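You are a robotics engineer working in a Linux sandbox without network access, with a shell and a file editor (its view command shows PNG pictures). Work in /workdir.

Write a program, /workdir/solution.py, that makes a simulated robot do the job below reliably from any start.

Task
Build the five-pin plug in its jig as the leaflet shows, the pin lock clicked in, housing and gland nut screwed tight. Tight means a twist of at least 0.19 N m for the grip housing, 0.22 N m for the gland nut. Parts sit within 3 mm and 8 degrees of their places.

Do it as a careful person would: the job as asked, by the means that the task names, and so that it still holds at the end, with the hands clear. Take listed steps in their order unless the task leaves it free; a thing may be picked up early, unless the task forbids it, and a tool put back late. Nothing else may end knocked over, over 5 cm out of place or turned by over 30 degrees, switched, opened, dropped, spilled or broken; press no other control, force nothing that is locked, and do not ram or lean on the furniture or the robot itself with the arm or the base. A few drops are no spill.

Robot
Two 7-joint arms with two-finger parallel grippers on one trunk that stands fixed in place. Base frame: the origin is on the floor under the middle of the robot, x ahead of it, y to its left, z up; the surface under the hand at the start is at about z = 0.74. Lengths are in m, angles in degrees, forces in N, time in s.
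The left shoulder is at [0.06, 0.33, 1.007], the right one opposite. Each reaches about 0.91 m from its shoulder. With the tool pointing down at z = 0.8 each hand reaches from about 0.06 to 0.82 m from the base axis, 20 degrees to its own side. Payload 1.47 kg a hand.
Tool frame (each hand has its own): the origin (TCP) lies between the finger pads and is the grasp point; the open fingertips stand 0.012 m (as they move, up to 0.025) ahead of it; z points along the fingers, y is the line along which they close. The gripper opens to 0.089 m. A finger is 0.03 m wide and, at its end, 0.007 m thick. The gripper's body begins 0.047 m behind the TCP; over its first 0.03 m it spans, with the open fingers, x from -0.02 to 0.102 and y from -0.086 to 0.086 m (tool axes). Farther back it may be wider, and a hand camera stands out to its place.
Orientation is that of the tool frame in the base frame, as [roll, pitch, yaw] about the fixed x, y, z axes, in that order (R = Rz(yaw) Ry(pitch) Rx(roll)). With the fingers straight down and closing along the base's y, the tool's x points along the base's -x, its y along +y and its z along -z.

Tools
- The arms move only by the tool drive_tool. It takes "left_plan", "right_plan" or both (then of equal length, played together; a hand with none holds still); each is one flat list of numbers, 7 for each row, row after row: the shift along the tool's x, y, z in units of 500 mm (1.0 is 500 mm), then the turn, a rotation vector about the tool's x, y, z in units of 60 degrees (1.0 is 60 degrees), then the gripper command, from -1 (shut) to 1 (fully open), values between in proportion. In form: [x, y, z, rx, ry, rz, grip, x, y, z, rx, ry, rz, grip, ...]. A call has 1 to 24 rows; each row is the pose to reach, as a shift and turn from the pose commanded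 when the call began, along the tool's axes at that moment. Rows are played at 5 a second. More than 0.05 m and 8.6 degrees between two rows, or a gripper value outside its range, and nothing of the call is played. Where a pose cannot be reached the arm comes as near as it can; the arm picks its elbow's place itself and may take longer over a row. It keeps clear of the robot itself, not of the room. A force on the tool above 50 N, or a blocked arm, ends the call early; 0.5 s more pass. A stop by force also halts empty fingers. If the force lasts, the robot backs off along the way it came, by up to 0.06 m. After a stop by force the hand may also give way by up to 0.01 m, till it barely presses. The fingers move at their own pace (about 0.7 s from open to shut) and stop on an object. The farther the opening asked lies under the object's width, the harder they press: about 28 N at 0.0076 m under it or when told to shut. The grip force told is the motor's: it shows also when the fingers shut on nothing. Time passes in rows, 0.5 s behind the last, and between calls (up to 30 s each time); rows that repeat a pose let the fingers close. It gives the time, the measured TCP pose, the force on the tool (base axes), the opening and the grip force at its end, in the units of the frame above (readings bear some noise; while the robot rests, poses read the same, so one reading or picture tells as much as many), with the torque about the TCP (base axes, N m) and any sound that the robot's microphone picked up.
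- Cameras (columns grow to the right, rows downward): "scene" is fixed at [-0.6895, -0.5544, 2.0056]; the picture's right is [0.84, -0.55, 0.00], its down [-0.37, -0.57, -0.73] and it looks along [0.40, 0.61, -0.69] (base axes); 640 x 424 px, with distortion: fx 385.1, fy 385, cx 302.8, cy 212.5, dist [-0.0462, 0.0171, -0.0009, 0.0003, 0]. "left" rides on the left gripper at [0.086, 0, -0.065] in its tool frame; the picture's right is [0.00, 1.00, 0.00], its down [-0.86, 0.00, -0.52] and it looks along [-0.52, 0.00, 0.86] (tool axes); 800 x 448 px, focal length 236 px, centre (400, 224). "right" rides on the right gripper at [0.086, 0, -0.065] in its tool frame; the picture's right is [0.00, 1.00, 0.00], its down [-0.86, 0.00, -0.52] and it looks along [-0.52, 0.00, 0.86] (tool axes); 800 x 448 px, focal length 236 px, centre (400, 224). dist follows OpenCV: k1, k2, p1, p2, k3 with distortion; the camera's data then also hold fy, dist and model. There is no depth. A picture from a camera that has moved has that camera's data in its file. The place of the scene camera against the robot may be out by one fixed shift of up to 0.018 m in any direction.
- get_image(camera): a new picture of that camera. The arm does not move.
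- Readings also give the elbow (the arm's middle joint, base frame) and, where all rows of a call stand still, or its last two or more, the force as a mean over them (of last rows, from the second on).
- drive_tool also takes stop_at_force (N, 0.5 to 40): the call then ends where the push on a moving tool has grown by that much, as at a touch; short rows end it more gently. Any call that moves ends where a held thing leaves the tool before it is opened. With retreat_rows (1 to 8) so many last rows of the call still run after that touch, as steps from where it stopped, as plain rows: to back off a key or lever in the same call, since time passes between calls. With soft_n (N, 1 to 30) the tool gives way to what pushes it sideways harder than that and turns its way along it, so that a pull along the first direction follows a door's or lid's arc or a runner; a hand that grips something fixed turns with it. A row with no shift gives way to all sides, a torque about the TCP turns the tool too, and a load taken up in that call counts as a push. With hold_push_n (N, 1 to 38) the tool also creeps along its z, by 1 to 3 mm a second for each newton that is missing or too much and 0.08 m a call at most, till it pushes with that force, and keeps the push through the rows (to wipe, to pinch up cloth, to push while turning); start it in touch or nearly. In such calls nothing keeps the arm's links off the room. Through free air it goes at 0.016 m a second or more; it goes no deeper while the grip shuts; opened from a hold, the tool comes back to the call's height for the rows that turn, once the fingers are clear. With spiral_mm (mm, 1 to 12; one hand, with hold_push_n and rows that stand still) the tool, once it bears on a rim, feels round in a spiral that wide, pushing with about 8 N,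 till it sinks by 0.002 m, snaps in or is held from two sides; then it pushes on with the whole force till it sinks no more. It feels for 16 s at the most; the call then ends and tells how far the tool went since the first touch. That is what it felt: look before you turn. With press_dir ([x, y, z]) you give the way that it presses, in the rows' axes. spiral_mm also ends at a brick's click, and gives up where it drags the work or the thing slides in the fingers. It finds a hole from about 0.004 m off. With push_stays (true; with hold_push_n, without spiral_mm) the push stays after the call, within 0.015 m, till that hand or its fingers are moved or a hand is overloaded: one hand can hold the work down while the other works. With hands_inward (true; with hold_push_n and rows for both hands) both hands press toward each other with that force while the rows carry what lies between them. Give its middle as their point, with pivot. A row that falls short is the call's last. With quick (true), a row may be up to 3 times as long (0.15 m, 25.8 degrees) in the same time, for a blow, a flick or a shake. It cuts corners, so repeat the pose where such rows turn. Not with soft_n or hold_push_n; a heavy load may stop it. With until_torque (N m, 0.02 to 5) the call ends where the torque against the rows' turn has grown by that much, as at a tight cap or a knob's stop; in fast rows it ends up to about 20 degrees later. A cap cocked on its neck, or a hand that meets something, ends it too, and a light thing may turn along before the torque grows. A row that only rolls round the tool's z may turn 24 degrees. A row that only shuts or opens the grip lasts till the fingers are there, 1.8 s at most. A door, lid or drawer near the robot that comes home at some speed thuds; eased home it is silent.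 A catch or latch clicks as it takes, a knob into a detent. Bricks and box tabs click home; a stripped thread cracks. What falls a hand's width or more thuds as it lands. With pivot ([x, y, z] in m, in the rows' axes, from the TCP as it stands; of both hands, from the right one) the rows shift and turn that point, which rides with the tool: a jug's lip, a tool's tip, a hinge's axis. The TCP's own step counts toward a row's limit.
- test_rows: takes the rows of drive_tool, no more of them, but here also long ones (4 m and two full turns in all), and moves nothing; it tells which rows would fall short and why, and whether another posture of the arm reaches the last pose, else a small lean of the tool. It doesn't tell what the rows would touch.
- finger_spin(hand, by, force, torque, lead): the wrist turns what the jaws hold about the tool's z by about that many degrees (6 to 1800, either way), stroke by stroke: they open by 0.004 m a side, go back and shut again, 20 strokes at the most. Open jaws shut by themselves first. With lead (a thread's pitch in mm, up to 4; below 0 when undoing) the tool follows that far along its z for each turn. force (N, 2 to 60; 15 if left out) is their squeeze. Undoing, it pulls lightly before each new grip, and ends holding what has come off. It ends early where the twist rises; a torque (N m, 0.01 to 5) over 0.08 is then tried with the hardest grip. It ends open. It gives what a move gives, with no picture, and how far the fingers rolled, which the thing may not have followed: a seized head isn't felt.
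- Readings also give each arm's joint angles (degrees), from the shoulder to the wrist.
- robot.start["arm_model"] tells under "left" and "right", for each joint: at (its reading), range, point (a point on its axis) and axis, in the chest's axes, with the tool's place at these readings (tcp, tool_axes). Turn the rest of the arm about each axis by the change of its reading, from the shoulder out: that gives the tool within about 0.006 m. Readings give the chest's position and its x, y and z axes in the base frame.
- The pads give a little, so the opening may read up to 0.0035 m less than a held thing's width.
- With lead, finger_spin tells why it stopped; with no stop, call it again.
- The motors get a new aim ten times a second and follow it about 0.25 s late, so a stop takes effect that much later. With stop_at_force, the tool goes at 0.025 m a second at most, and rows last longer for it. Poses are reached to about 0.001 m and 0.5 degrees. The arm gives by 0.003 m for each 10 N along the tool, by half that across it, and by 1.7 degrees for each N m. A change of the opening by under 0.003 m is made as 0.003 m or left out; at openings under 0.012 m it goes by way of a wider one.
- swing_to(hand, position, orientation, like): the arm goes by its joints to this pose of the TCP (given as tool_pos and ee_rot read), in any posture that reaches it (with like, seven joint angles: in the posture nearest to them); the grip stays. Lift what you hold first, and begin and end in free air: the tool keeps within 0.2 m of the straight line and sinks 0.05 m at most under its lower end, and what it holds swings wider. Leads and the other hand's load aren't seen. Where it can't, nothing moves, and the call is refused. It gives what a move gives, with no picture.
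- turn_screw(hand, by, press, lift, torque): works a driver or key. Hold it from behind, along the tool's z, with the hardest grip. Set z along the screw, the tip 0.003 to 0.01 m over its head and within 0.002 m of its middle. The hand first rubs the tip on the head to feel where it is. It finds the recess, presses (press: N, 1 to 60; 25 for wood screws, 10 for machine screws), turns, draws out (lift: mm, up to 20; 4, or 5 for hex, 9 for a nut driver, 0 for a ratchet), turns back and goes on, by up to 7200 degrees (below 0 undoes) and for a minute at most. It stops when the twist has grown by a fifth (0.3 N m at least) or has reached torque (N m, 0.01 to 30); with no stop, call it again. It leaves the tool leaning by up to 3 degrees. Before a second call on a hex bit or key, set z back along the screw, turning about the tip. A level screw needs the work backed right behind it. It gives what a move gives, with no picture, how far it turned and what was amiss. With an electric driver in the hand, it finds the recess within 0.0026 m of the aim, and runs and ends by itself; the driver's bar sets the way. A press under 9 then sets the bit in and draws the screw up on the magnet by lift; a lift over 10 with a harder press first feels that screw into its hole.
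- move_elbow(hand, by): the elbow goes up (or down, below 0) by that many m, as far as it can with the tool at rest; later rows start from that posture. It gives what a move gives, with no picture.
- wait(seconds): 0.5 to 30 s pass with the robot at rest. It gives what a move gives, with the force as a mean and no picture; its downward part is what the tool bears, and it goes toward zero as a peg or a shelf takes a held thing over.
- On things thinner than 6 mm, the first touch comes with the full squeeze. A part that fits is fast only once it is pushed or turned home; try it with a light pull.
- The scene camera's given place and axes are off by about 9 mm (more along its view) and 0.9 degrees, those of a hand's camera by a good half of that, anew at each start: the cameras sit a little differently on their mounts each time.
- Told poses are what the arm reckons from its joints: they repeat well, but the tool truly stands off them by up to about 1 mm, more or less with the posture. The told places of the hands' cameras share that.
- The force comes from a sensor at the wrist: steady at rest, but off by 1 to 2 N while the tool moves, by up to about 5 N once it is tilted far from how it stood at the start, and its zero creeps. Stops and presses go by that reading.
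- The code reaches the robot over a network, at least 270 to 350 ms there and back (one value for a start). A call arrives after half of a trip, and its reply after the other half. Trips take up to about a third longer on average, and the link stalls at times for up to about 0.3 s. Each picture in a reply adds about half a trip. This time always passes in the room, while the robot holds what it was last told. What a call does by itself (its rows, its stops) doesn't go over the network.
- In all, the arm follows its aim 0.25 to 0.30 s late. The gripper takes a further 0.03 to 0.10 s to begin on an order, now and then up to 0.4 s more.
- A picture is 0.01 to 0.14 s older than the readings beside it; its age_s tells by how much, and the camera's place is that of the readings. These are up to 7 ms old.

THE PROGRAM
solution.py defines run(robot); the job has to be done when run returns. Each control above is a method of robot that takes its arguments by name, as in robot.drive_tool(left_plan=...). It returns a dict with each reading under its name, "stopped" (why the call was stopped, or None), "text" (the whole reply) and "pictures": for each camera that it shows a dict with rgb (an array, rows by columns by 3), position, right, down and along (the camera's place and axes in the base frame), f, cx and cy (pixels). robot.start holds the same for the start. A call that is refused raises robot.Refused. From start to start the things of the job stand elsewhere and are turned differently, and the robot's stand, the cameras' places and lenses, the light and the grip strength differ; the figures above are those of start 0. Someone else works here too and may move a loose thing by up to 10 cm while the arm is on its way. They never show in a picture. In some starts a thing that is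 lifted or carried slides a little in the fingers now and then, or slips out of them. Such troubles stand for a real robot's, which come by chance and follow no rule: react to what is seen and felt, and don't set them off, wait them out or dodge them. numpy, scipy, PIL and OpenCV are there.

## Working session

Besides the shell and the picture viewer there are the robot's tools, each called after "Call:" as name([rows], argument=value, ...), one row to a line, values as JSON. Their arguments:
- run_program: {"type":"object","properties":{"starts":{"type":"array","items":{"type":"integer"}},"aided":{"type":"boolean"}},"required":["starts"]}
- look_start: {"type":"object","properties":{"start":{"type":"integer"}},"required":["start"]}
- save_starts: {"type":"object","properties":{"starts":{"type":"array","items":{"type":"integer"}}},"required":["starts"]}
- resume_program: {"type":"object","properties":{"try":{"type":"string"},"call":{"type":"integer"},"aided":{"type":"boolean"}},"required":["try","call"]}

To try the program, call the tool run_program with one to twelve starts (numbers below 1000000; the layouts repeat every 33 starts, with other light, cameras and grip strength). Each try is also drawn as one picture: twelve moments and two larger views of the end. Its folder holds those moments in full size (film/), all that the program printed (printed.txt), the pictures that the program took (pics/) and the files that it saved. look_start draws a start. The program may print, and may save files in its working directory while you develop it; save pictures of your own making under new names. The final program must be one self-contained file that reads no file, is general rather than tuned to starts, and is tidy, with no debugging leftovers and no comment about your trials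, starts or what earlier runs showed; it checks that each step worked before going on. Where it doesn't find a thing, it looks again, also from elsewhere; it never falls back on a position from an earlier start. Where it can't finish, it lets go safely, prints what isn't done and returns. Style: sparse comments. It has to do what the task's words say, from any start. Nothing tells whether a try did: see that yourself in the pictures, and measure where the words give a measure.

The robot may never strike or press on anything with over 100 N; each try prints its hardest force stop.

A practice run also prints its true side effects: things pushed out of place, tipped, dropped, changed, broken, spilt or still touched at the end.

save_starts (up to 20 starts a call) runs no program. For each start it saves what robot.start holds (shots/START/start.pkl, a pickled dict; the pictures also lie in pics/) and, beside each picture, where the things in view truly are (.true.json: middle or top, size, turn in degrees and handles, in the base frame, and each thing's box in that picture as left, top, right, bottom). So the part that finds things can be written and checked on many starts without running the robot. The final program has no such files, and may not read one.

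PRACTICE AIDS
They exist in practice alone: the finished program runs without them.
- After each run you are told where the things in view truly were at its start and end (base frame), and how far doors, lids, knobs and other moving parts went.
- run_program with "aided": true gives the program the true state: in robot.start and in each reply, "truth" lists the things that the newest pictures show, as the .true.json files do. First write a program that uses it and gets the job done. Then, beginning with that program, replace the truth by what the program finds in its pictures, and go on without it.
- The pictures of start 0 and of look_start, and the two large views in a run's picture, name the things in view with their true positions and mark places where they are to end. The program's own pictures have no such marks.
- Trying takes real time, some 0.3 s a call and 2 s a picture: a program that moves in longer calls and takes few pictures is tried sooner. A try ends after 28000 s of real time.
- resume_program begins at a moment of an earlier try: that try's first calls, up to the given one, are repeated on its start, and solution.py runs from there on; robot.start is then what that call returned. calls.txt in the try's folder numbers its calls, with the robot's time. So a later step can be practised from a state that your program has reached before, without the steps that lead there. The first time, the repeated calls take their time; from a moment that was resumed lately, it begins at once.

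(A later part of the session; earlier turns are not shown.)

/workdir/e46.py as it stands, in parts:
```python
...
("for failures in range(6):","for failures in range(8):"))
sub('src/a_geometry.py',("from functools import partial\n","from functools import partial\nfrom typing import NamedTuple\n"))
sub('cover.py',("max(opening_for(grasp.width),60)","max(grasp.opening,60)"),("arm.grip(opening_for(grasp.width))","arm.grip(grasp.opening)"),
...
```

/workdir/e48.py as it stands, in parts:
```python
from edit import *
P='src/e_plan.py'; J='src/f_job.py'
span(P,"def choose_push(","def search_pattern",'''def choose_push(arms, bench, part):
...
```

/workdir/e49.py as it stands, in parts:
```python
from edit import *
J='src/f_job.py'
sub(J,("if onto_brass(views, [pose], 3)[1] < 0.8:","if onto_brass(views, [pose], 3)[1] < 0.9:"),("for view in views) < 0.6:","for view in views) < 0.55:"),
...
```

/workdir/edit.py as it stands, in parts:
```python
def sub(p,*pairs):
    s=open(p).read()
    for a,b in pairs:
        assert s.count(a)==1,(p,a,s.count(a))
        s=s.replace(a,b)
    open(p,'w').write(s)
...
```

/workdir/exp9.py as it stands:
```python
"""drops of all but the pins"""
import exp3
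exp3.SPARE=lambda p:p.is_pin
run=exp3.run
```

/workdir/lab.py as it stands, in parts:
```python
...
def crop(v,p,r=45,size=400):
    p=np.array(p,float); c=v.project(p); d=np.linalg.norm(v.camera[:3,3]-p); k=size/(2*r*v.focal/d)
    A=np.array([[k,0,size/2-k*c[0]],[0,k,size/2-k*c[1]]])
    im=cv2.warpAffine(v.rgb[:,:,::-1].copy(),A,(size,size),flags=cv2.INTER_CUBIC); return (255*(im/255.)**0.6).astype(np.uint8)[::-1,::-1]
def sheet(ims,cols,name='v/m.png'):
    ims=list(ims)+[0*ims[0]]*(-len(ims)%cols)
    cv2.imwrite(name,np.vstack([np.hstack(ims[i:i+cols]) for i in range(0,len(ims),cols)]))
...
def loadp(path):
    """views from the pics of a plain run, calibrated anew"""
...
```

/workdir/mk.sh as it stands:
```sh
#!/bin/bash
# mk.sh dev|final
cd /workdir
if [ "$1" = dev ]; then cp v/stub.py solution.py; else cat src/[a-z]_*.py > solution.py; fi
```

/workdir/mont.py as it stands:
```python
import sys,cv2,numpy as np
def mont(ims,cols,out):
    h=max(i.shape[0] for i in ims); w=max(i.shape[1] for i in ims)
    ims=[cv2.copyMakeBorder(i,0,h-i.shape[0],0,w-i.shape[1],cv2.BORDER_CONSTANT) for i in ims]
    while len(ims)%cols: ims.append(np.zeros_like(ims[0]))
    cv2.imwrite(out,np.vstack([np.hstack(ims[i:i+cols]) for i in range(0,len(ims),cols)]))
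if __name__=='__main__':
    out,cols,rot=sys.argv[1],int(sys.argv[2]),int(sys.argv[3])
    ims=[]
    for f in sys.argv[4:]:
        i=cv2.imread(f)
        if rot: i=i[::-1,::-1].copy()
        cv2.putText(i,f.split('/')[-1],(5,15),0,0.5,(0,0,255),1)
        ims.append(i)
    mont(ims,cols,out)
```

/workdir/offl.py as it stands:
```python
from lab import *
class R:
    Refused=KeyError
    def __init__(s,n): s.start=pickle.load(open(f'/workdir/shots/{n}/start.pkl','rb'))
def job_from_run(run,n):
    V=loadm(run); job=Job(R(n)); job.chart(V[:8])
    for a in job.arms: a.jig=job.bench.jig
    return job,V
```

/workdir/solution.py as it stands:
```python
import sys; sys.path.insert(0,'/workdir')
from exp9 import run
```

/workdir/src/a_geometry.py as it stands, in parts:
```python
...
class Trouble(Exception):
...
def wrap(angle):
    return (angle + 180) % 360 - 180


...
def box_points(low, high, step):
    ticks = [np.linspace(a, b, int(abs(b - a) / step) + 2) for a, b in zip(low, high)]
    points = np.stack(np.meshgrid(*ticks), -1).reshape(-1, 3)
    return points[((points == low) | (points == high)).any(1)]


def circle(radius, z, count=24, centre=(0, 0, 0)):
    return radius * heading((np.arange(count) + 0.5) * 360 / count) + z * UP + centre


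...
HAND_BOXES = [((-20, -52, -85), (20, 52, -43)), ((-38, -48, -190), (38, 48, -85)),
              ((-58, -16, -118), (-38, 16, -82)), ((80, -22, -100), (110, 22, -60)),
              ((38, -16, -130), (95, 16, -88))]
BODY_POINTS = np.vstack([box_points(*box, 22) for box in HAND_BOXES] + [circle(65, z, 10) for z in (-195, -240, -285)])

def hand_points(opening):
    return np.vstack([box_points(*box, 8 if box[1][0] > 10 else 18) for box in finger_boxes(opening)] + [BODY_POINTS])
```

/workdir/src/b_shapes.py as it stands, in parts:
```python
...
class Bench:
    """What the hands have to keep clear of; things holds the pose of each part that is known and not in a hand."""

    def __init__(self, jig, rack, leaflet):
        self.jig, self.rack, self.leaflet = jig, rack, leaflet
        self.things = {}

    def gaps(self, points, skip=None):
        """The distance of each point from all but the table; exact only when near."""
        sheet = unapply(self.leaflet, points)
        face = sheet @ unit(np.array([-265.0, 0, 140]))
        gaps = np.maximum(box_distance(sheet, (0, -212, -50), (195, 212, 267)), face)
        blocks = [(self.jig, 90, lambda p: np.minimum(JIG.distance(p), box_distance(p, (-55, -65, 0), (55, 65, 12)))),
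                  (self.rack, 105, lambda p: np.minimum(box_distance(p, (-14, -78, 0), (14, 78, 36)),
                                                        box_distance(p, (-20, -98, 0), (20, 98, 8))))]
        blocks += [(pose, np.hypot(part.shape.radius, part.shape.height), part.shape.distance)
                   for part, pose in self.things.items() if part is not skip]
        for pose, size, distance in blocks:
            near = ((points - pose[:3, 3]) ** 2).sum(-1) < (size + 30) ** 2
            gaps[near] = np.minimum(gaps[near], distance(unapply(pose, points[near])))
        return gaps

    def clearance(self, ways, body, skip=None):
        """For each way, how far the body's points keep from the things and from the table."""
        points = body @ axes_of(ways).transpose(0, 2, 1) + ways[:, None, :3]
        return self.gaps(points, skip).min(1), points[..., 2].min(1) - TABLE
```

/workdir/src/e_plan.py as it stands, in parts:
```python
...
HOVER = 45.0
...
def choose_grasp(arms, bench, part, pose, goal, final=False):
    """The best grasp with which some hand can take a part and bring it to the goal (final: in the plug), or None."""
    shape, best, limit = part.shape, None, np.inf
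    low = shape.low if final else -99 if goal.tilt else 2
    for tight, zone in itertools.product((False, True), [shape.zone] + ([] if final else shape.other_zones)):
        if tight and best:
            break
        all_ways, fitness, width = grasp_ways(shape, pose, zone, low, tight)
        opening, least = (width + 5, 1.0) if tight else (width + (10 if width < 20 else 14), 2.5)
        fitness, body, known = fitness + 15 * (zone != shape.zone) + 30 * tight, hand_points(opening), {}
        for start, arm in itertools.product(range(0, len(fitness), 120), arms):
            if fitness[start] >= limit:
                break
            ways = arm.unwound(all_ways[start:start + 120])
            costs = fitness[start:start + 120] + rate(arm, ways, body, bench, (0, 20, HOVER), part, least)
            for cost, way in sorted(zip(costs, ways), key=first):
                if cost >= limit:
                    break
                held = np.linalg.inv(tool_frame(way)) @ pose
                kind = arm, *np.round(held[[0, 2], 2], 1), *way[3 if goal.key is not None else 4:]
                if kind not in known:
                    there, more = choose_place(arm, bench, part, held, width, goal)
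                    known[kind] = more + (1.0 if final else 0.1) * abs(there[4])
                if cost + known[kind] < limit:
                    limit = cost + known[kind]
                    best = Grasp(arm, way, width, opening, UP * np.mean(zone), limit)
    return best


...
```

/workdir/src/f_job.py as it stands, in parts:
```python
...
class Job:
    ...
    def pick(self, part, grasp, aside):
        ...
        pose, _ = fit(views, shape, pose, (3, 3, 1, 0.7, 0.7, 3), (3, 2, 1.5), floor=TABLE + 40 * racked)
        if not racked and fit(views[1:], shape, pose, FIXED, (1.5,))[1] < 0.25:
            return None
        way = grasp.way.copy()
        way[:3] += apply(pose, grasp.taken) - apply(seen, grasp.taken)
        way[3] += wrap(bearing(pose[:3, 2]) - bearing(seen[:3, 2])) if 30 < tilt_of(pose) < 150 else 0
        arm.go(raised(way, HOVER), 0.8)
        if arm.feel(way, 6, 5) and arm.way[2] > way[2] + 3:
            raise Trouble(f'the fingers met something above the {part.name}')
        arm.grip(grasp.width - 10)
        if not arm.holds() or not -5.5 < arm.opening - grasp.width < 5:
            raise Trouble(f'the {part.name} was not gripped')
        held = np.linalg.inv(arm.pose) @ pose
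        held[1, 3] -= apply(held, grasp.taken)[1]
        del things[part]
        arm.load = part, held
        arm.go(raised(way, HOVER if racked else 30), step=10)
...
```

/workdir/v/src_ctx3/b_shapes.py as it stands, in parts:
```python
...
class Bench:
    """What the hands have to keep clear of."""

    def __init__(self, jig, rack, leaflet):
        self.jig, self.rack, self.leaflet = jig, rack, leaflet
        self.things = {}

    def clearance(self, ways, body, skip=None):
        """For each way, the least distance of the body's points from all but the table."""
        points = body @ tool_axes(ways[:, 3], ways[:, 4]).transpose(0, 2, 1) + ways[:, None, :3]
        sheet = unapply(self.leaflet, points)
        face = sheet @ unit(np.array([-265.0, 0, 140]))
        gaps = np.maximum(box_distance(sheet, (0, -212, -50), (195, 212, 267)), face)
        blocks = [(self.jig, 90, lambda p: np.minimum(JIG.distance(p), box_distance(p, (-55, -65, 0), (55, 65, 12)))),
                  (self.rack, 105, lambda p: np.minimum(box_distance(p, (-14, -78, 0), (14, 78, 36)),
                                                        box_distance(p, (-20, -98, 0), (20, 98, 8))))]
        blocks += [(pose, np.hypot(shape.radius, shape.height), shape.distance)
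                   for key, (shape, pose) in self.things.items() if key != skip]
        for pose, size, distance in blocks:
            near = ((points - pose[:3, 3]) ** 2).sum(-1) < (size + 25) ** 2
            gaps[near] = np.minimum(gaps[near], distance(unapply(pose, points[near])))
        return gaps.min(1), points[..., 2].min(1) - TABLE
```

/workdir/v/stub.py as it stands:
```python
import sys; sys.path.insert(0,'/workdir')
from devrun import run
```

```bash
cd /workdir && rm -rf v/src_ctx7 && cp -r src v/src_ctx7 && cat > t1.py <<'E'
from edit import *
sub('src/a_geometry.py',
("BODY_POINTS = np.vstack([box_points(*box, 22) for box in HAND_BOXES] + [circle(65, z, 10) for z in (-195, -240, -285)])",
 "BODY_POINTS = np.vstack([box_points(*box, 11 if box[1][2] > -70 else 22) for box in HAND_BOXES]\n                        + [circle(65, z, 10) for z in (-195, -240, -285)])"),
("8 if box[1][0] > 10 else 18)","8 if box[1][0] > 10 else 12)"))
sub('src/b_shapes.py',
('''    """What the hands have to keep clear of; things holds the pose of each part that is known and not in a hand."""
''','''    """What the hands have to keep clear of.

    things: the pose of each part that is known and not in a hand; bumps: grasps on the way to which a hand was stopped.
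    """
'''),
("        self.things = {}\n","        self.things, self.bumps = {}, []\n"))
sub('src/e_plan.py',
("""(0, 20, HOVER), part, least)
            for cost""","""(0, 20, HOVER), part, least)
            costs += sum(20 * (abs(wrap(ways - bump)).max(1) < 12) for bump in bench.bumps)
            for cost"""))
sub('src/f_job.py',
("""            raise Trouble(f'the fingers met something above the {part.name}')""",
"""            self.bench.bumps.append(way)
            raise Trouble(f'the hand met something above the {part.name}')"""))
E
python3 t1.py; awk 'length>120{print FILENAME": "FNR}' src/*.py; ls cover*.py; cat cover.py | head -50; python3 -c "
from lab import *
print(len(hand_points(50)))"
```

```text
cover.py
cover2.py
cover3.py
cover4.py
"""offline planner coverage"""
from offl import *
import types
ORDER=[FRONT_SHELL,*PINS,PIN_LOCK,GRIP_HOUSING,CORD_SEAL,CLAMP_RING,GLAND_NUT]
class FArm(Arm):
    way=property(lambda s:s._w.copy()); opening=property(lambda s:s._o)
    pose=property(lambda s:tool_frame(s._w) if hasattr(s,'_w') else np.eye(4))
    def go(s,g,*a,**k): s._w=np.array(g,float)
    def grip(s,o): s._o=o
    def park(s,bench=None):
        if not s.parked: s.travel(s.unwound(ways_at((360,580*s.sign,1050),180+40*s.sign)),bench); s.parked=True
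def world(n):
    T=json.load(open(sorted(glob.glob(f'shots/{n}/pics/*scene*.true.json'))[0]))['things']
    for f in glob.glob(f'shots/{n}/pics/*.true.json'): T+=[t for t in json.load(open(f))['things'] if t['name'] not in [u['name'] for u in T]]
    D={t['name']:t for t in T}; job=Job(R(n)); job.arms=[FArm(job.link,s) for s in('left','right')]
    rack=frame(origin=np.r_[np.array(D['green-banded earth pin']['centre'][:2])*1e3,740]); jig=frame(origin=rack[:3,3]-[70,210,0])
    far=max(np.array(D[p.name]['centre'])[0]*1e3+p.shape.radius for p in LOOSE if p.name in D)
    if 'leaflet' in D: t=D['leaflet']; lf=frame(turn(z=t['yaw']+90),[t['centre'][0]*1e3-96,t['centre'][1]*1e3,740])
    else: lf=frame(origin=[max(far+25,jig[0,3]+170),jig[1,3]-20,740])
    job.bench=Bench(jig,rack,lf)
    for a in job.arms: a.jig=jig; a._w=a.unwound(ways_at((360,580*a.sign,1050),180+40*a.sign)); a._o=88; a.parked=True
    m=BenchMap.__new__(BenchMap); x,y=np.meshgrid(np.arange(220,1060,4.),np.arange(-760,760,4.),indexing='ij'); m.grid=np.stack([x,y,0*x+740],-1)
    m.bare=((job.bench.clearance(ways_at(m.grid.reshape(-1,3)+3*UP),np.zeros((1,3)))[0].reshape(x.shape)>0)&(x>300)&(y>-560)&(x<lf[0,3]+50)).astype(np.float32); job.map=m
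    for p,s in zip(PINS,(2,0,1,3,4)): job.bench.things[p]=rack@frame(origin=(0,30*s-60,6))
    for p in LOOSE:
        if p.name in D: job.bench.things[p]=true_pose(D[p.name])
    return job
def do(job,part):
    trail=[]
    def pick(p,grasp,aside):
        arm=job.use(grasp.arm); B=job.bench; pose=B.things[p]; arm.grip(max(grasp.opening,60))
        arm.travel(viewpoint(arm,B,apply(pose,grasp.taken),grasp.way[3]+np.array([-70,70]),p,distance=100),B)
        grasp,goal=job.plan(p,[arm],aside); arm.grip(grasp.opening); arm.travel(raised(grasp.way,HOVER),B)
        arm.load=p,np.linalg.inv(tool_frame(grasp.way))@pose; arm.go(raised(grasp.way,45 if job.racked(p) else 30)); arm.grip(grasp.width); del B.things[p]
        trail.append(f"{'' if p is part else p.name}{arm.side[0]}{grasp.way[4]:.0f}{'R%.0f'%grasp.way[5] if grasp.way[5] else ''}{'T' if grasp.opening<grasp.width+6 else ''}{'' if grasp.taken[2]==np.mean(p.shape.zone) else 'z'}")
        return arm,goal
    def put_down(arm,goals):
        p,held=arm.load; g=goals[0]; way,c=choose_place(arm,job.bench,p,held,arm.opening,g); assert np.isfinite(c)
        arm.travel(raised(way,25),job.bench); pose=tool_frame(way)@held; arm.load=None; arm.grip(arm.opening+12)
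        job.bench.things[p]=p.shape.resting(apply(pose,p.shape.middle),g.tilt,bearing(pose[:3,2] if g.tilt else pose[:3,0])); job.set_down.add(p)
        arm.go(way-45*np.r_[tool_axes(*way[3:5])[:,2],0*way[3:]]); trail[-1]+=f'>{g.tilt:.0f}'
    def insert(arm,p):
        way,c=choose_place(arm,job.bench,p,arm.load[1],arm.opening,p.goal(job.base_of(arm,p),p.lowest)); assert np.isfinite(c)
        arm.travel(raised(way,p.clear+12-p.lowest),job.bench); arm.load=None; job.settle(p,p.seated(job.base_of(arm,p)),arm); trail[-1]+=f'@{way[4]:.0f}'
        arm.go(way-25*np.r_[tool_axes(*way[3:5])[:,2],0*way[3:]])
        arm.look=lambda:0; job.main.look=lambda:0; job.look_round(job.main,apply(job.bench.things[p],UP*(p.shape.height-5)),skip=p)
    job.pick,job.put_down,job.insert=pick,put_down,insert; job.on_plug=lambda *a,**k:True; job.inspect=lambda *a:True
    for a in job.arms: a.look=lambda:0
    def room(p):
        trail.append('ROOM'); raise Trouble('push' if choose_push(job.arms,job.bench,p) else 'nopush')
968
```

```bash
cd /workdir && sed -n 50,80p cover.py; cat cover2.py | head -30
```

```text
        trail.append('ROOM'); raise Trouble('push' if choose_push(job.arms,job.bench,p) else 'nopush')
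    job.make_room=room
    try:
        for _ in range(6):
            if part in job.placed: return True,trail
            job.move(part) or job.make_room(part)
    except Trouble as e: trail.append(str(e))
    return False,trail
def skip(job,part):
    for a in job.arms: a.load=None
    job.settle(part,part.seated(job.base_of(job.main,part)),job.main)
    if part is GRIP_HOUSING: job.bench.things[part][2,3]=802
if __name__=='__main__':
  for n in eval(sys.argv[1]):
    job=world(n); out=[]; t=time.time()
    for p in ORDER:
        if p in job.bench.things:
            ok,tr=do(job,p)
            if not ok or len(tr)>2 or 'z' in ''.join(tr): out.append(f"{p.name} {'' if ok else 'FAIL'} {' '.join(tr)}")
        else: out.append(p.name+' unseen')
        skip(job,p)
    print(n,round(time.time()-t),out,flush=True)
from cover import *
rng=np.random.default_rng(int(sys.argv[1])); N=int(sys.argv[2]); bad=0
for it in range(N):
    n=int(rng.integers(33)); job=world(n); k=rng.choice([0,1,3,5,6,7,7,8,9,10]); part=ORDER[k]
    for p in ORDER[:k]: skip(job,p)
    if part not in job.bench.things: continue
    o=job.bench.things.pop(part); c=apply(o,part.shape.middle); drop=part.is_pin or rng.random()<0.6
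    while True:
        if drop: f=rng.random(); spot=c*f+(1-f)*job.bench.jig[:3,3]+np.r_[rng.normal(0,50,2),0]; tilt=rng.choice(part.shape.rests)
        else: spot=c+heading(rng.uniform(0,360))*rng.uniform(40,100); tilt=part.shape.rests[0]
        pose=part.shape.resting(spot,tilt,rng.uniform(0,360))
        if job.bench.clearance(ways_at(apply(pose,part.shape.skin)),np.zeros((1,3)))[0].min()>0.5 and spot[0]<800: break
    job.bench.things[part]=pose; t=time.time()
    ok,tr=do(job,part); bad+=not ok
    if not ok or time.time()-t>15: print(n,part.name,'drop' if drop else 'move',np.round(spot[:2]),'jig',job.bench.jig[:2,3],tilt,round(bearing(pose[:3,2])),ok,tr,round(time.time()-t),flush=True)
print('bad',bad,'of',N)
```

```bash
cd /workdir && (timeout 550 python3 cover.py "range(0,17)" > v/c1.txt 2>&1 &  timeout 550 python3 cover.py "range(17,33)" > v/c2.txt 2>&1; wait); cat v/c1.txt v/c2.txt | cut -c1-200
```

```text
0 20 []
1 24 []
2 58 ['grip housing  r0z>99 r35>0 l0@0']
3 59 ['grip housing  r-10>99 r-50>0 r0@0']
4 24 []
5 22 []
6 28 []
7 26 ['grip housing  r-50z>0 r0@0']
8 30 []
9 54 ['grip housing  r0>99 r-45>0 r0@0']
10 21 []
11 28 []
12 62 ['grip housing  r0>99 r-60>0 l0@0']
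13 51 ['grip housing  r-15>99 r-45>0 r0@0']
14 27 []
17 28 []
18 25 []
19 26 []
20 26 []
21 29 []
22 23 []
23 20 []
24 24 []
25 27 []
26 26 []
27 20 []
28 31 []
29 47 ['grip housing  r0>99 r-50>0 r0@0']
30 27 ['grip housing  l-45R-8z>0 r0@0']
31 30 []
32 30 []
```

```bash
cd /workdir && ./mk.sh dev; sed -n 66,72p runs/048_start118/calls.txt
```

```text
66 126.3 s drive_tool
67 127.6 s drive_tool
68 129.1 s drive_tool
69 130.6 s drive_tool
70 135.0 s drive_tool
71 136.4 s drive_tool
72 141.3 s drive_tool
```

Call:
resume_program(try="runs/048_start118", call=69, aided=true)

```text
start 118: the program ran to its end; ended at 1169 s after 420 calls; force stops 0; side effects: none; picture: runs/049_start118/film.png
truly, at the start (base frame, m): front shell middle [0.6, 0.139, 0.774], turned -104.0 degrees; brass pin middle [0.7, 0.27, 0.783], turned -90.0 degrees; brass pin middle [0.7, 0.24, 0.783], turned -90.0 degrees; green-banded earth pin middle [0.7, 0.21, 0.785], turned -90.0 degrees; brass pin middle [0.7, 0.18, 0.783], turned -90.0 degrees; brass pin middle [0.7, 0.15, 0.783], turned -90.0 degrees; cord seal middle [0.502, -0.055, 0.75], turned 177.0 degrees; clamp ring middle [0.409, -0.321, 0.747], turned 45.0 degrees; pin lock middle [0.485, -0.253, 0.76], turned -16.0 degrees; grip housing middle [0.666, -0.25, 0.766], turned 166.0 degrees; gland nut middle [0.643, -0.126, 0.756], turned 18.0 degrees
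truly, at the end (base frame, m): front shell middle [0.628, -0.001, 0.786], turned -91.0 degrees; cord seal middle [0.63, 0.0, 0.908], turned 175.0 degrees; clamp ring middle [0.63, 0.0, 0.914], turned 73.0 degrees; grip housing middle [0.63, -0.001, 0.855], turned 129.0 degrees; gland nut middle [0.63, -0.001, 0.909], turned 0.0 degrees; scrap tray middle [0.64, -0.68, 0.755], turned -90.0 degrees
```

```bash
cd /workdir && ./mk.sh final && cp solution.py v/cand2.py && wc -l solution.py && python3 -c "import solution" && (python3 -m pyflakes solution.py 2>/dev/null; true)
```

```text
1641 solution.py
```

Call:
run_program(starts=[200,201,202,203,204,205,206,207,208,209])

```text
start 200: the program ran to its end; ended at 1043 s after 449 calls; force stops 0; side effects: none; picture: runs/050_start200/film.png
truly, at the start (base frame, m): front shell middle [0.49, 0.266, 0.774], turned 89.0 degrees; brass pin middle [0.7, 0.32, 0.783], turned -90.0 degrees; brass pin middle [0.7, 0.29, 0.783], turned -90.0 degrees; green-banded earth pin middle [0.7, 0.26, 0.785], turned -90.0 degrees; brass pin middle [0.7, 0.23, 0.783], turned -90.0 degrees; brass pin middle [0.7, 0.2, 0.783], turned -90.0 degrees; cord seal middle [0.528, 0.014, 0.75], turned 87.0 degrees; clamp ring middle [0.519, -0.122, 0.747], turned -135.0 degrees; pin lock middle [0.595, -0.211, 0.76], turned 35.0 degrees; grip housing middle [0.678, -0.062, 0.766], turned 21.0 degrees; gland nut middle [0.719, 0.08, 0.756], turned 155.0 degrees
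truly, at the end (base frame, m): front shell middle [0.628, 0.05, 0.786], turned -90.0 degrees; cord seal middle [0.631, 0.05, 0.908], turned 87.0 degrees; grip housing middle [0.63, 0.05, 0.855], turned 134.0 degrees; gland nut middle [0.63, 0.05, 0.909], turned 120.0 degrees; scrap tray middle [0.64, -0.63, 0.755], turned -90.0 degrees
While putting in the grip housing: the grip housing slipped out of the fingers

start 201: the program ran to its end; ended at 1132 s after 558 calls; force stops 0; side effects: plug nut is still touched; picture: runs/050_start201/film.png
truly, at the start (base frame, m): front shell middle [0.812, 0.22, 0.774], turned 19.0 degrees; brass pin middle [0.7, 0.17, 0.783], turned -90.0 degrees; brass pin middle [0.7, 0.14, 0.783], turned -90.0 degrees; green-banded earth pin middle [0.7, 0.11, 0.785], turned -90.0 degrees; brass pin middle [0.7, 0.08, 0.783], turned -90.0 degrees; brass pin middle [0.7, 0.05, 0.783], turned -90.0 degrees; cord seal middle [0.602, -0.249, 0.75], turned 71.0 degrees; clamp ring middle [0.645, -0.433, 0.747], turned -166.0 degrees; pin lock middle [0.563, -0.339, 0.76], turned -101.0 degrees; grip housing middle [0.749, -0.148, 0.766], turned 69.0 degrees; gland nut middle [0.753, -0.026, 0.756], turned -18.0 degrees; two-way adapter middle [0.568, 0.771, 0.749], turned 10.0 degrees; brown mailer right inner wall middle [0.483, 0.906, 0.741], turned to 0.0 degrees (shut 90.0, open 0.0); brown mailer right wall top middle [0.483, 0.94, 0.741], turned to 0.0 degrees (shut 90.0, open 0.0); brown mailer right outer wall middle [0.483, 0.975, 0.741], turned to -0.0 degrees (shut 90.0, open 0.0); brown mailer right front ear middle [0.394, 0.984, 0.741], turned to -0.0 degrees (shut 90.0, open 0.0)
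truly, at the end (base frame, m): front shell middle [0.628, -0.1, 0.786], turned -88.0 degrees; brass pin middle [0.625, -0.085, 0.797], turned -93.0 degrees; brass pin middle [0.642, -0.091, 0.797], turned -38.0 degrees; green-banded earth pin middle [0.615, -0.1, 0.794], turned -39.0 degrees; brass pin middle [0.642, -0.108, 0.797], turned -118.0 degrees; brass pin middle [0.625, -0.114, 0.797], turned -12.0 degrees; cord seal middle [0.631, -0.099, 0.908], turned 84.0 degrees; pin lock middle [0.63, -0.1, 0.833], turned -89.0 degrees; grip housing middle [0.63, -0.1, 0.855], turned 84.0 degrees; gland nut middle [0.352, -0.572, 1.041], turned -55.0 degrees; two-way adapter middle [0.568, 0.771, 0.749], turned 10.0 degrees
truly, parts that move: brown mailer right inner wall turns from 90 (shut) to 0 (open) degrees: 0 at the start, 0 to 0 on the way, 0 at the end; brown mailer right wall top turns from 90 (shut) to 0 (open) degrees: 0 at the start, 0 to 0 on the way, 0 at the end; brown mailer right outer wall turns from 90 (shut) to 0 (open) degrees: -0 at the start, -0 to -0 on the way, -0 at the end; brown mailer right front ear turns from 90 (shut) to 0 (open) degrees: -0 at the start, -0 to -0 on the way, -0 at the end
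While putting in the front shell: the front shell slipped out of the fingers
While putting in the gland nut: the gland nut does not go in
While putting in the gland nut: no room to put the gland nut down
While putting in the gland nut: no room to put the gland nut down
While putting in the gland nut: no room to put the gland nut down
While putting in the gland nut: no room to put the gland nut down
While putting in the gland nut: no room to put the gland nut down
While putting in the gland nut: no room to put the gland nut down
While putting in the gland nut: no room to put the gland nut down
Not done: putting in the gland nut, tightening the gland nut

start 202: the program ran to its end; ended at 1123 s after 533 calls; force stops 0; side effects: none; picture: runs/050_start202/film.png
truly, at the start (base frame, m): front shell middle [0.791, 0.277, 0.774], turned 120.0 degrees; brass pin middle [0.7, 0.22, 0.783], turned -90.0 degrees; brass pin middle [0.7, 0.19, 0.783], turned -90.0 degrees; green-banded earth pin middle [0.7, 0.16, 0.785], turned -90.0 degrees; brass pin middle [0.7, 0.13, 0.783], turned -90.0 degrees; brass pin middle [0.7, 0.1, 0.783], turned -90.0 degrees; cord seal middle [0.709, -0.396, 0.75], turned -7.0 degrees; clamp ring middle [0.527, -0.337, 0.747], turned 72.0 degrees; pin lock middle [0.752, -0.007, 0.76], turned -54.0 degrees; grip housing middle [0.729, -0.107, 0.766], turned 115.0 degrees; gland nut middle [0.685, -0.333, 0.756], turned -21.0 degrees
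truly, at the end (base frame, m): front shell middle [0.628, -0.05, 0.786], turned -89.0 degrees; brass pin middle [0.642, -0.041, 0.797], turned -32.0 degrees; green-banded earth pin middle [0.615, -0.051, 0.794], turned -55.0 degrees; brass pin middle [0.643, -0.059, 0.797], turned -108.0 degrees; brass pin middle [0.626, -0.065, 0.797], turned -46.0 degrees; cord seal middle [0.63, -0.05, 0.908], turned 53.0 degrees; pin lock middle [0.63, -0.05, 0.833], turned -88.0 degrees; grip housing middle [0.63, -0.05, 0.855], turned 177.0 degrees; gland nut middle [0.63, -0.05, 0.909], turned -37.0 degrees; two-way adapter middle [0.568, 0.821, 0.749], turned 10.0 degrees; scrap tray middle [0.64, -0.73, 0.755], turned -90.0 degrees
While putting in the front shell: the front shell does not go in

start 203: the program ran to its end; ended at 1569 s after 643 calls; force stops 0; side effects: none; picture: runs/050_start203/film.png
truly, at the start (base frame, m): front shell middle [0.575, 0.182, 0.774], turned -47.0 degrees; brass pin middle [0.7, 0.27, 0.783], turned -90.0 degrees; brass pin middle [0.7, 0.24, 0.783], turned -90.0 degrees; green-banded earth pin middle [0.7, 0.21, 0.785], turned -90.0 degrees; brass pin middle [0.7, 0.18, 0.783], turned -90.0 degrees; brass pin middle [0.7, 0.15, 0.783], turned -90.0 degrees; cord seal middle [0.696, 0.071, 0.75], turned 35.0 degrees; clamp ring middle [0.629, -0.324, 0.747], turned -172.0 degrees; pin lock middle [0.703, -0.109, 0.76], turned 84.0 degrees; grip housing middle [0.585, -0.141, 0.766], turned 178.0 degrees; gland nut middle [0.672, -0.218, 0.756], turned 28.0 degrees
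truly, at the end (base frame, m): front shell middle [0.628, 0.0, 0.786], turned -89.0 degrees; cord seal middle [0.629, 0.001, 0.908], turned 41.0 degrees; clamp ring middle [0.63, 0.001, 0.914], turned 165.0 degrees; grip housing middle [0.63, 0.0, 0.855], turned 74.0 degrees; gland nut middle [0.63, 0.0, 0.909], turned -28.0 degrees; scrap tray middle [0.64, -0.68, 0.755], turned -90.0 degrees
While putting in the brass pin: the brass pin slipped out of the fingers
While putting in the brass pin: the brass pin was not gripped
While putting in the brass pin: the brass pin was not gripped

start 204: the program ran to its end; ended at 937 s after 406 calls; force stops 0; side effects: none; picture: runs/050_start204/film.png
truly, at the start (base frame, m): front shell middle [0.782, -0.07, 0.774], turned 119.0 degrees; brass pin middle [0.75, 0.32, 0.783], turned -90.0 degrees; brass pin middle [0.75, 0.29, 0.783], turned -90.0 degrees; green-banded earth pin middle [0.75, 0.26, 0.785], turned -90.0 degrees; brass pin middle [0.75, 0.23, 0.783], turned -90.0 degrees; brass pin middle [0.75, 0.2, 0.783], turned -90.0 degrees; cord seal middle [0.657, -0.087, 0.75], turned -31.0 degrees; clamp ring middle [0.629, -0.272, 0.747], turned -99.0 degrees; pin lock middle [0.538, -0.08, 0.76], turned 100.0 degrees; grip housing middle [0.698, -0.214, 0.766], turned 95.0 degrees; gland nut middle [0.644, 0.207, 0.756], turned 85.0 degrees
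truly, at the end (base frame, m): front shell middle [0.678, 0.05, 0.786], turned -91.0 degrees; cord seal middle [0.68, 0.05, 0.908], turned -27.0 degrees; grip housing middle [0.68, 0.05, 0.855], turned -90.0 degrees; gland nut middle [0.68, 0.05, 0.909], turned 81.0 degrees; scrap tray middle [0.69, -0.63, 0.755], turned -90.0 degrees

start 205: the program ran to its end; ended at 959 s after 390 calls; force stops 0; side effects: none; picture: runs/050_start205/film.png
truly, at the start (base frame, m): front shell middle [0.601, -0.158, 0.774], turned 130.0 degrees; brass pin middle [0.7, 0.27, 0.783], turned -90.0 degrees; brass pin middle [0.7, 0.24, 0.783], turned -90.0 degrees; green-banded earth pin middle [0.7, 0.21, 0.785], turned -90.0 degrees; brass pin middle [0.7, 0.18, 0.783], turned -90.0 degrees; brass pin middle [0.7, 0.15, 0.783], turned -90.0 degrees; cord seal middle [0.576, -0.407, 0.75], turned -13.0 degrees; clamp ring middle [0.756, -0.274, 0.747], turned -78.0 degrees; pin lock middle [0.538, 0.133, 0.76], turned 147.0 degrees; grip housing middle [0.733, -0.059, 0.766], turned -105.0 degrees; gland nut middle [0.752, 0.099, 0.756], turned -157.0 degrees
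truly, at the end (base frame, m): front shell middle [0.628, 0.0, 0.786], turned -91.0 degrees; clamp ring middle [0.63, 0.0, 0.914], turned -44.0 degrees; grip housing middle [0.63, 0.0, 0.855], turned 82.0 degrees; gland nut middle [0.63, 0.0, 0.909], turned -166.0 degrees

start 206: the program ran to its end; ended at 972 s after 399 calls; force stops 0; side effects: none; picture: runs/050_start206/film.png
truly, at the start (base frame, m): front shell middle [0.48, -0.052, 0.774], turned -173.0 degrees; brass pin middle [0.7, 0.17, 0.783], turned -90.0 degrees; brass pin middle [0.7, 0.14, 0.783], turned -90.0 degrees; green-banded earth pin middle [0.7, 0.11, 0.785], turned -90.0 degrees; brass pin middle [0.7, 0.08, 0.783], turned -90.0 degrees; brass pin middle [0.7, 0.05, 0.783], turned -90.0 degrees; cord seal middle [0.659, 0.009, 0.75], turned -37.0 degrees; clamp ring middle [0.506, -0.15, 0.747], turned 162.0 degrees; pin lock middle [0.481, -0.437, 0.76], turned -173.0 degrees; grip housing middle [0.592, -0.27, 0.766], turned 111.0 degrees; gland nut middle [0.756, -0.197, 0.756], turned 36.0 degrees; two-way adapter middle [0.568, 0.771, 0.749], turned 10.0 degrees; brown mailer right inner wall middle [0.483, 0.906, 0.741], turned to 0.0 degrees (shut 90.0, open 0.0); brown mailer right wall top middle [0.483, 0.94, 0.741], turned to 0.0 degrees (shut 90.0, open 0.0); brown mailer right outer wall middle [0.483, 0.975, 0.741], turned to -0.0 degrees (shut 90.0, open 0.0); brown mailer right front ear middle [0.394, 0.984, 0.741], turned to -0.0 degrees (shut 90.0, open 0.0)
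truly, at the end (base frame, m): front shell middle [0.628, -0.1, 0.786], turned -88.0 degrees; brass pin middle [0.625, -0.086, 0.797], turned -96.0 degrees; brass pin middle [0.642, -0.09, 0.797], turned -39.0 degrees; green-banded earth pin middle [0.615, -0.1, 0.794], turned -68.0 degrees; brass pin middle [0.642, -0.108, 0.797], turned -116.0 degrees; brass pin middle [0.626, -0.114, 0.797], turned -45.0 degrees; cord seal middle [0.629, -0.1, 0.908], turned -26.0 degrees; clamp ring middle [0.63, -0.099, 0.914], turned 125.0 degrees; pin lock middle [0.63, -0.1, 0.833], turned -88.0 degrees; grip housing middle [0.63, -0.1, 0.855], turned -56.0 degrees; gland nut middle [0.63, -0.1, 0.909], turned -7.0 degrees; two-way adapter middle [0.568, 0.771, 0.749], turned 10.0 degrees
truly, parts that move: brown mailer right inner wall turns from 90 (shut) to 0 (open) degrees: 0 at the start, 0 to 0 on the way, 0 at the end; brown mailer right wall top turns from 90 (shut) to 0 (open) degrees: 0 at the start, 0 to 0 on the way, 0 at the end; brown mailer right outer wall turns from 90 (shut) to 0 (open) degrees: -0 at the start, -0 to -0 on the way, -0 at the end; brown mailer right front ear turns from 90 (shut) to 0 (open) degrees: -0 at the start, -0 to -0 on the way, -0 at the end

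start 207: the program ran to its end; ended at 1000 s after 415 calls; force stops 0; side effects: none; picture: runs/050_start207/film.png
truly, at the start (base frame, m): front shell middle [0.509, 0.094, 0.774], turned -71.0 degrees; brass pin middle [0.7, 0.22, 0.783], turned -90.0 degrees; brass pin middle [0.7, 0.19, 0.783], turned -90.0 degrees; green-banded earth pin middle [0.7, 0.16, 0.785], turned -90.0 degrees; brass pin middle [0.7, 0.13, 0.783], turned -90.0 degrees; brass pin middle [0.7, 0.1, 0.783], turned -90.0 degrees; cord seal middle [0.505, -0.403, 0.75], turned -139.0 degrees; clamp ring middle [0.549, -0.23, 0.747], turned -166.0 degrees; pin lock middle [0.719, -0.319, 0.76], turned 112.0 degrees; grip housing middle [0.675, -0.46, 0.766], turned -20.0 degrees; gland nut middle [0.75, 0.017, 0.756], turned 176.0 degrees; two-way adapter middle [0.568, 0.821, 0.749], turned 10.0 degrees; brown mailer right inner wall middle [0.483, 0.956, 0.741], turned to 0.0 degrees (shut 90.0, open 0.0); brown mailer right wall top middle [0.483, 0.99, 0.741], turned to 0.0 degrees (shut 90.0, open 0.0)
truly, at the end (base frame, m): front shell middle [0.628, -0.051, 0.786], turned -91.0 degrees; clamp ring middle [0.63, -0.05, 0.914], turned -167.0 degrees; grip housing middle [0.63, -0.051, 0.855], turned 65.0 degrees; gland nut middle [0.63, -0.051, 0.909], turned 162.0 degrees; two-way adapter middle [0.568, 0.821, 0.749], turned 10.0 degrees; scrap tray middle [0.64, -0.73, 0.755], turned -90.0 degrees
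truly, parts that move: brown mailer right inner wall turns from 90 (shut) to 0 (open) degrees: 0 at the start, 0 to 0 on the way, 0 at the end; brown mailer right wall top turns from 90 (shut) to 0 (open) degrees: 0 at the start, 0 to 0 on the way, 0 at the end

start 208: the program ran to its end; ended at 954 s after 398 calls; force stops 0; side effects: none; picture: runs/050_start208/film.png
truly, at the start (base frame, m): front shell middle [0.499, 0.043, 0.774], turned 80.0 degrees; brass pin middle [0.7, 0.27, 0.783], turned -90.0 degrees; brass pin middle [0.7, 0.24, 0.783], turned -90.0 degrees; green-banded earth pin middle [0.7, 0.21, 0.785], turned -90.0 degrees; brass pin middle [0.7, 0.18, 0.783], turned -90.0 degrees; brass pin middle [0.7, 0.15, 0.783], turned -90.0 degrees; cord seal middle [0.734, -0.269, 0.75], turned 79.0 degrees; clamp ring middle [0.609, -0.22, 0.747], turned -92.0 degrees; pin lock middle [0.731, 0.047, 0.76], turned -5.0 degrees; grip housing middle [0.844, -0.336, 0.766], turned -164.0 degrees; gland nut middle [0.653, -0.122, 0.756], turned -3.0 degrees
truly, at the end (base frame, m): front shell middle [0.628, 0.0, 0.786], turned -89.0 degrees; brass pin middle [0.625, 0.014, 0.797], turned -88.0 degrees; green-banded earth pin middle [0.615, 0.0, 0.794], turned -45.0 degrees; brass pin middle [0.643, -0.008, 0.797], turned -91.0 degrees; brass pin middle [0.626, -0.014, 0.797], turned -52.0 degrees; cord seal middle [0.631, 0.0, 0.908], turned 79.0 degrees; pin lock middle [0.63, 0.0, 0.833], turned -87.0 degrees; grip housing middle [0.63, 0.0, 0.855], turned 93.0 degrees; gland nut middle [0.63, 0.0, 0.909], turned -46.0 degrees; scrap tray middle [0.64, -0.68, 0.755], turned -90.0 degrees

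start 209: the program ran to its end; ended at 1092 s after 440 calls; force stops 0; side effects: none; picture: runs/050_start209/film.png
truly, at the start (base frame, m): front shell middle [0.749, 0.092, 0.774], turned -2.0 degrees; brass pin middle [0.7, 0.27, 0.783], turned -90.0 degrees; brass pin middle [0.7, 0.24, 0.783], turned -90.0 degrees; green-banded earth pin middle [0.7, 0.21, 0.785], turned -90.0 degrees; brass pin middle [0.7, 0.18, 0.783], turned -90.0 degrees; brass pin middle [0.7, 0.15, 0.783], turned -90.0 degrees; cord seal middle [0.748, -0.23, 0.75], turned 52.0 degrees; clamp ring middle [0.521, -0.118, 0.747], turned -132.0 degrees; pin lock middle [0.418, -0.138, 0.76], turned -118.0 degrees; grip housing middle [0.636, -0.214, 0.766], turned -146.0 degrees; gland nut middle [0.763, -0.145, 0.756], turned 133.0 degrees; two-way adapter middle [0.568, 0.871, 0.749], turned 10.0 degrees; brown mailer right inner wall middle [0.483, 1.006, 0.741], turned to 0.0 degrees (shut 90.0, open 0.0); brown mailer right wall top middle [0.483, 1.04, 0.741], turned to 0.0 degrees (shut 90.0, open 0.0)
truly, at the end (base frame, m): front shell middle [0.628, 0.0, 0.786], turned -88.0 degrees; cord seal middle [0.631, 0.0, 0.908], turned 44.0 degrees; clamp ring middle [0.631, 0.0, 0.914], turned -136.0 degrees; grip housing middle [0.63, 0.0, 0.855], turned 134.0 degrees; gland nut middle [0.63, 0.0, 0.909], turned 28.0 degrees
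truly, parts that move: brown mailer right inner wall turns from 90 (shut) to 0 (open) degrees: 0 at the start, 0 to 0 on the way, 0 at the end; brown mailer right wall top turns from 90 (shut) to 0 (open) degrees: 0 at the start, 0 to 0 on the way, 0 at the end
While putting in the grip housing: the grip housing slipped out of the fingers
```

View /workdir/runs/050_start201/film.png

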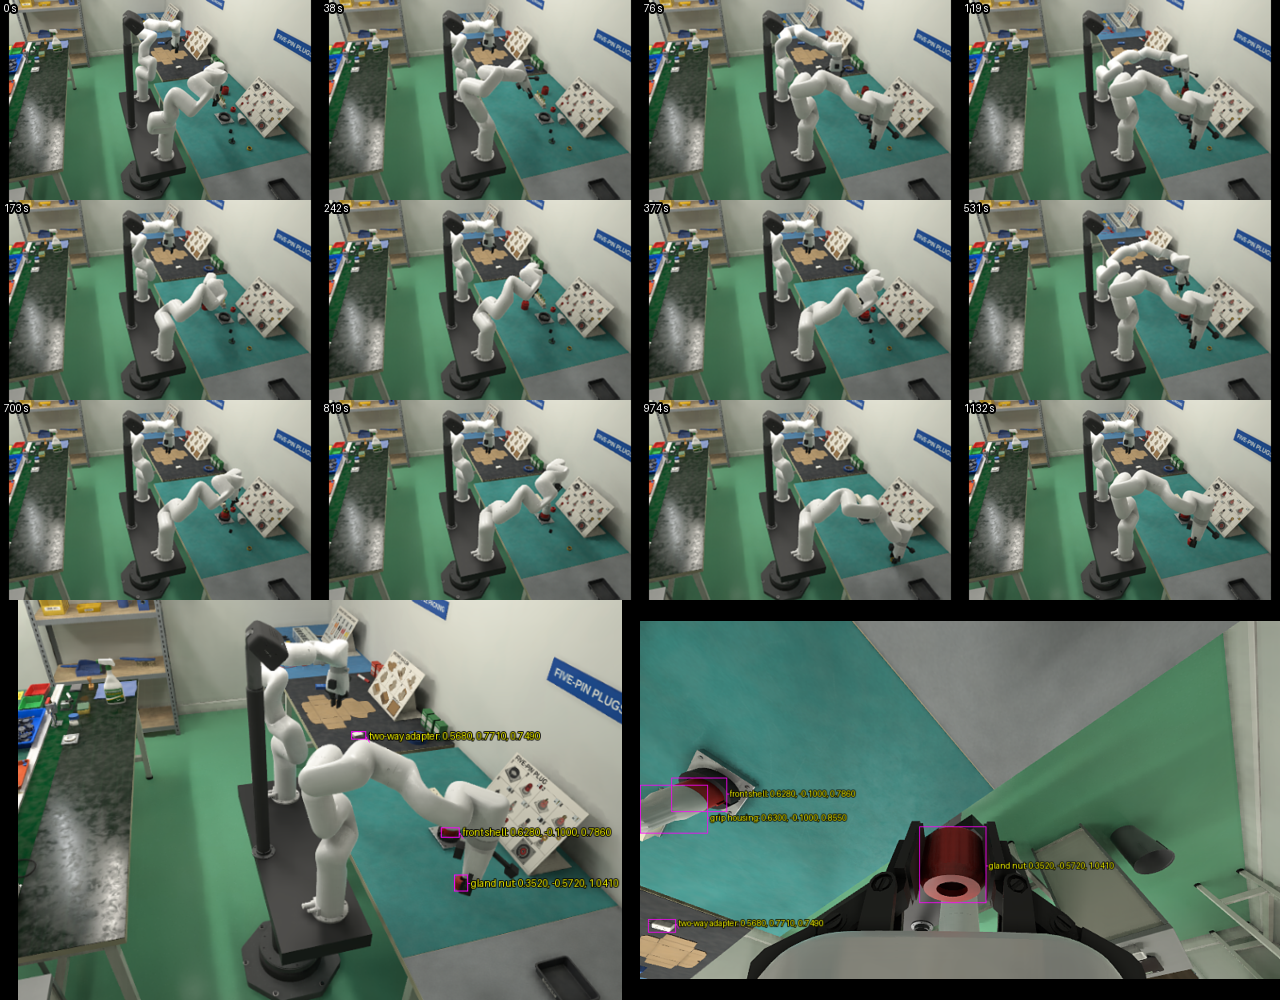

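```bash
cd /workdir; ls runs/050_start201/pics | grep png | tail -30 | tr '\n' ' '; tail -130 runs/050_start201/calls.txt | awk '{printf "%s %s %s; ", $1,$2,$4}'
```

```text
392_right.png 400_right.png 407_right.png 410_right.png 417_right.png 425_right.png 428_right.png 435_right.png 444_right.png 446_right.png 458_right.png 460_right.png 463_right.png 466_right.png 473_right.png 482_right.png 484_right.png 487_right.png 490_right.png 493_right.png 496_right.png 499_right.png 507_right.png 516_right.png 518_right.png 522_right.png 525_right.png 534_right.png 559_right.png 586_right.png 429 940.4 drive_tool; 430 940.8 get_image; 431 943.4 drive_tool; 432 946.5 drive_tool; 433 946.9 get_image; 434 949.4 drive_tool; 435 952.3 drive_tool; 436 952.7 get_image; 437 955.2 drive_tool; 438 958.2 drive_tool; 439 958.6 get_image; 440 960.9 drive_tool; 441 963.2 drive_tool; 442 963.5 get_image; 443 966.8 drive_tool; 444 969.7 drive_tool; 445 970.0 get_image; 446 971.3 drive_tool; 447 974.2 drive_tool; 448 976.0 drive_tool; 449 977.7 drive_tool; 450 981.4 drive_tool; 451 982.6 drive_tool; 452 983.0 get_image; 453 984.2 drive_tool; 454 985.3 drive_tool; 455 986.9 drive_tool; 456 989.0 drive_tool; 457 990.9 drive_tool; 458 992.4 drive_tool; 459 994.1 drive_tool; 460 996.4 drive_tool; 461 996.7 get_image; 462 1001.7 drive_tool; 463 1002.0 get_image; 464 1004.5 drive_tool; 465 1006.0 drive_tool; 466 1008.0 drive_tool; 467 1008.3 get_image; 468 1010.5 drive_tool; 469 1013.3 drive_tool; 470 1013.6 get_image; 471 1014.9 drive_tool; 472 1015.9 drive_tool; 473 1018.7 drive_tool; 474 1020.9 drive_tool; 475 1022.5 drive_tool; 476 1025.0 drive_tool; 477 1026.5 drive_tool; 478 1026.8 get_image; 479 1028.1 drive_tool; 480 1029.2 drive_tool; 481 1030.2 drive_tool; 482 1031.3 drive_tool; 483 1032.3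 drive_tool; 484 1033.4 drive_tool; 485 1034.4 drive_tool; 486 1035.5 drive_tool; 487 1037.0 drive_tool; 488 1038.1 drive_tool; 489 1039.2 drive_tool; 490 1040.2 drive_tool; 491 1042.0 drive_tool; 492 1043.1 drive_tool; 493 1044.2 drive_tool; 494 1045.6 drive_tool; 495 1046.7 drive_tool; 496 1047.8 drive_tool; 497 1049.4 drive_tool; 498 1050.7 drive_tool; 499 1051.7 drive_tool; 500 1053.1 drive_tool; 501 1054.2 drive_tool; 502 1055.4 drive_tool; 503 1055.8 get_image; 504 1057.2 drive_tool; 505 1058.4 drive_tool; 506 1060.0 drive_tool; 507 1061.1 drive_tool; 508 1062.1 drive_tool; 509 1063.8 drive_tool; 510 1064.9 drive_tool; 511 1066.2 drive_tool; 512 1067.9 drive_tool; 513 1068.9 drive_tool; 514 1070.0 drive_tool; 515 1071.8 drive_tool; 516 1072.8 drive_tool; 517 1073.9 drive_tool; 518 1075.5 drive_tool; 519 1076.7 drive_tool; 520 1077.8 drive_tool; 521 1079.5 drive_tool; 522 1080.5 drive_tool; 523 1081.7 drive_tool; 524 1083.2 drive_tool; 525 1084.4 drive_tool; 526 1085.5 drive_tool; 527 1087.1 drive_tool; 528 1088.1 drive_tool; 529 1088.5 get_image; 530 1089.8 drive_tool; 531 1090.8 drive_tool; 532 1092.6 drive_tool; 533 1093.7 drive_tool; 534 1094.7 drive_tool; 535 1096.2 drive_tool; 536 1097.3 drive_tool; 537 1098.9 drive_tool; 538 1099.9 drive_tool; 539 1101.5 drive_tool; 540 1102.5 drive_tool; 541 1103.7 drive_tool; 542 1105.2 drive_tool; 543 1106.3 drive_tool; 544 1107.9 drive_tool; 545 1108.9 drive_tool; 546 1110.6 drive_tool; 547 1111.7 drive_tool; 548 1112.8 drive_tool; 549 1114.3 drive_tool; 550 1115.4 drive_tool; 551 1117.1 drive_tool; 552 1118.7 drive_tool; 553 1120.3 drive_tool; 554 1122.0 drive_tool; 555 1123.7 drive_tool; 556 1125.3 drive_tool; 557 1130.1 drive_tool; 558 1131.8 swing_to; 
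```

```bash
cd /workdir && cat > t1.py <<'E'
from lab import *
V=loadp('runs/050_start201')
ims=[]
for n in (458,460,463,466,473,482,484,487,490,493,496,499,507,516,518,522,525,534,559,586):
    v=V[n]; p=[630,-100,910]
    d=np.linalg.norm(v.camera[:3,3]-p)
    im=crop(v,p,r=42,size=300).copy() if d<260 else cv2.resize(v.rgb[::-1,::-1,::-1][:,176:624],(300,300))
    cv2.putText(im,str(n),(3,15),0,0.5,(0,255,255),1); ims.append(im)
sheet(ims,5)
E
python3 t1.py
```

```text
(no output)
```

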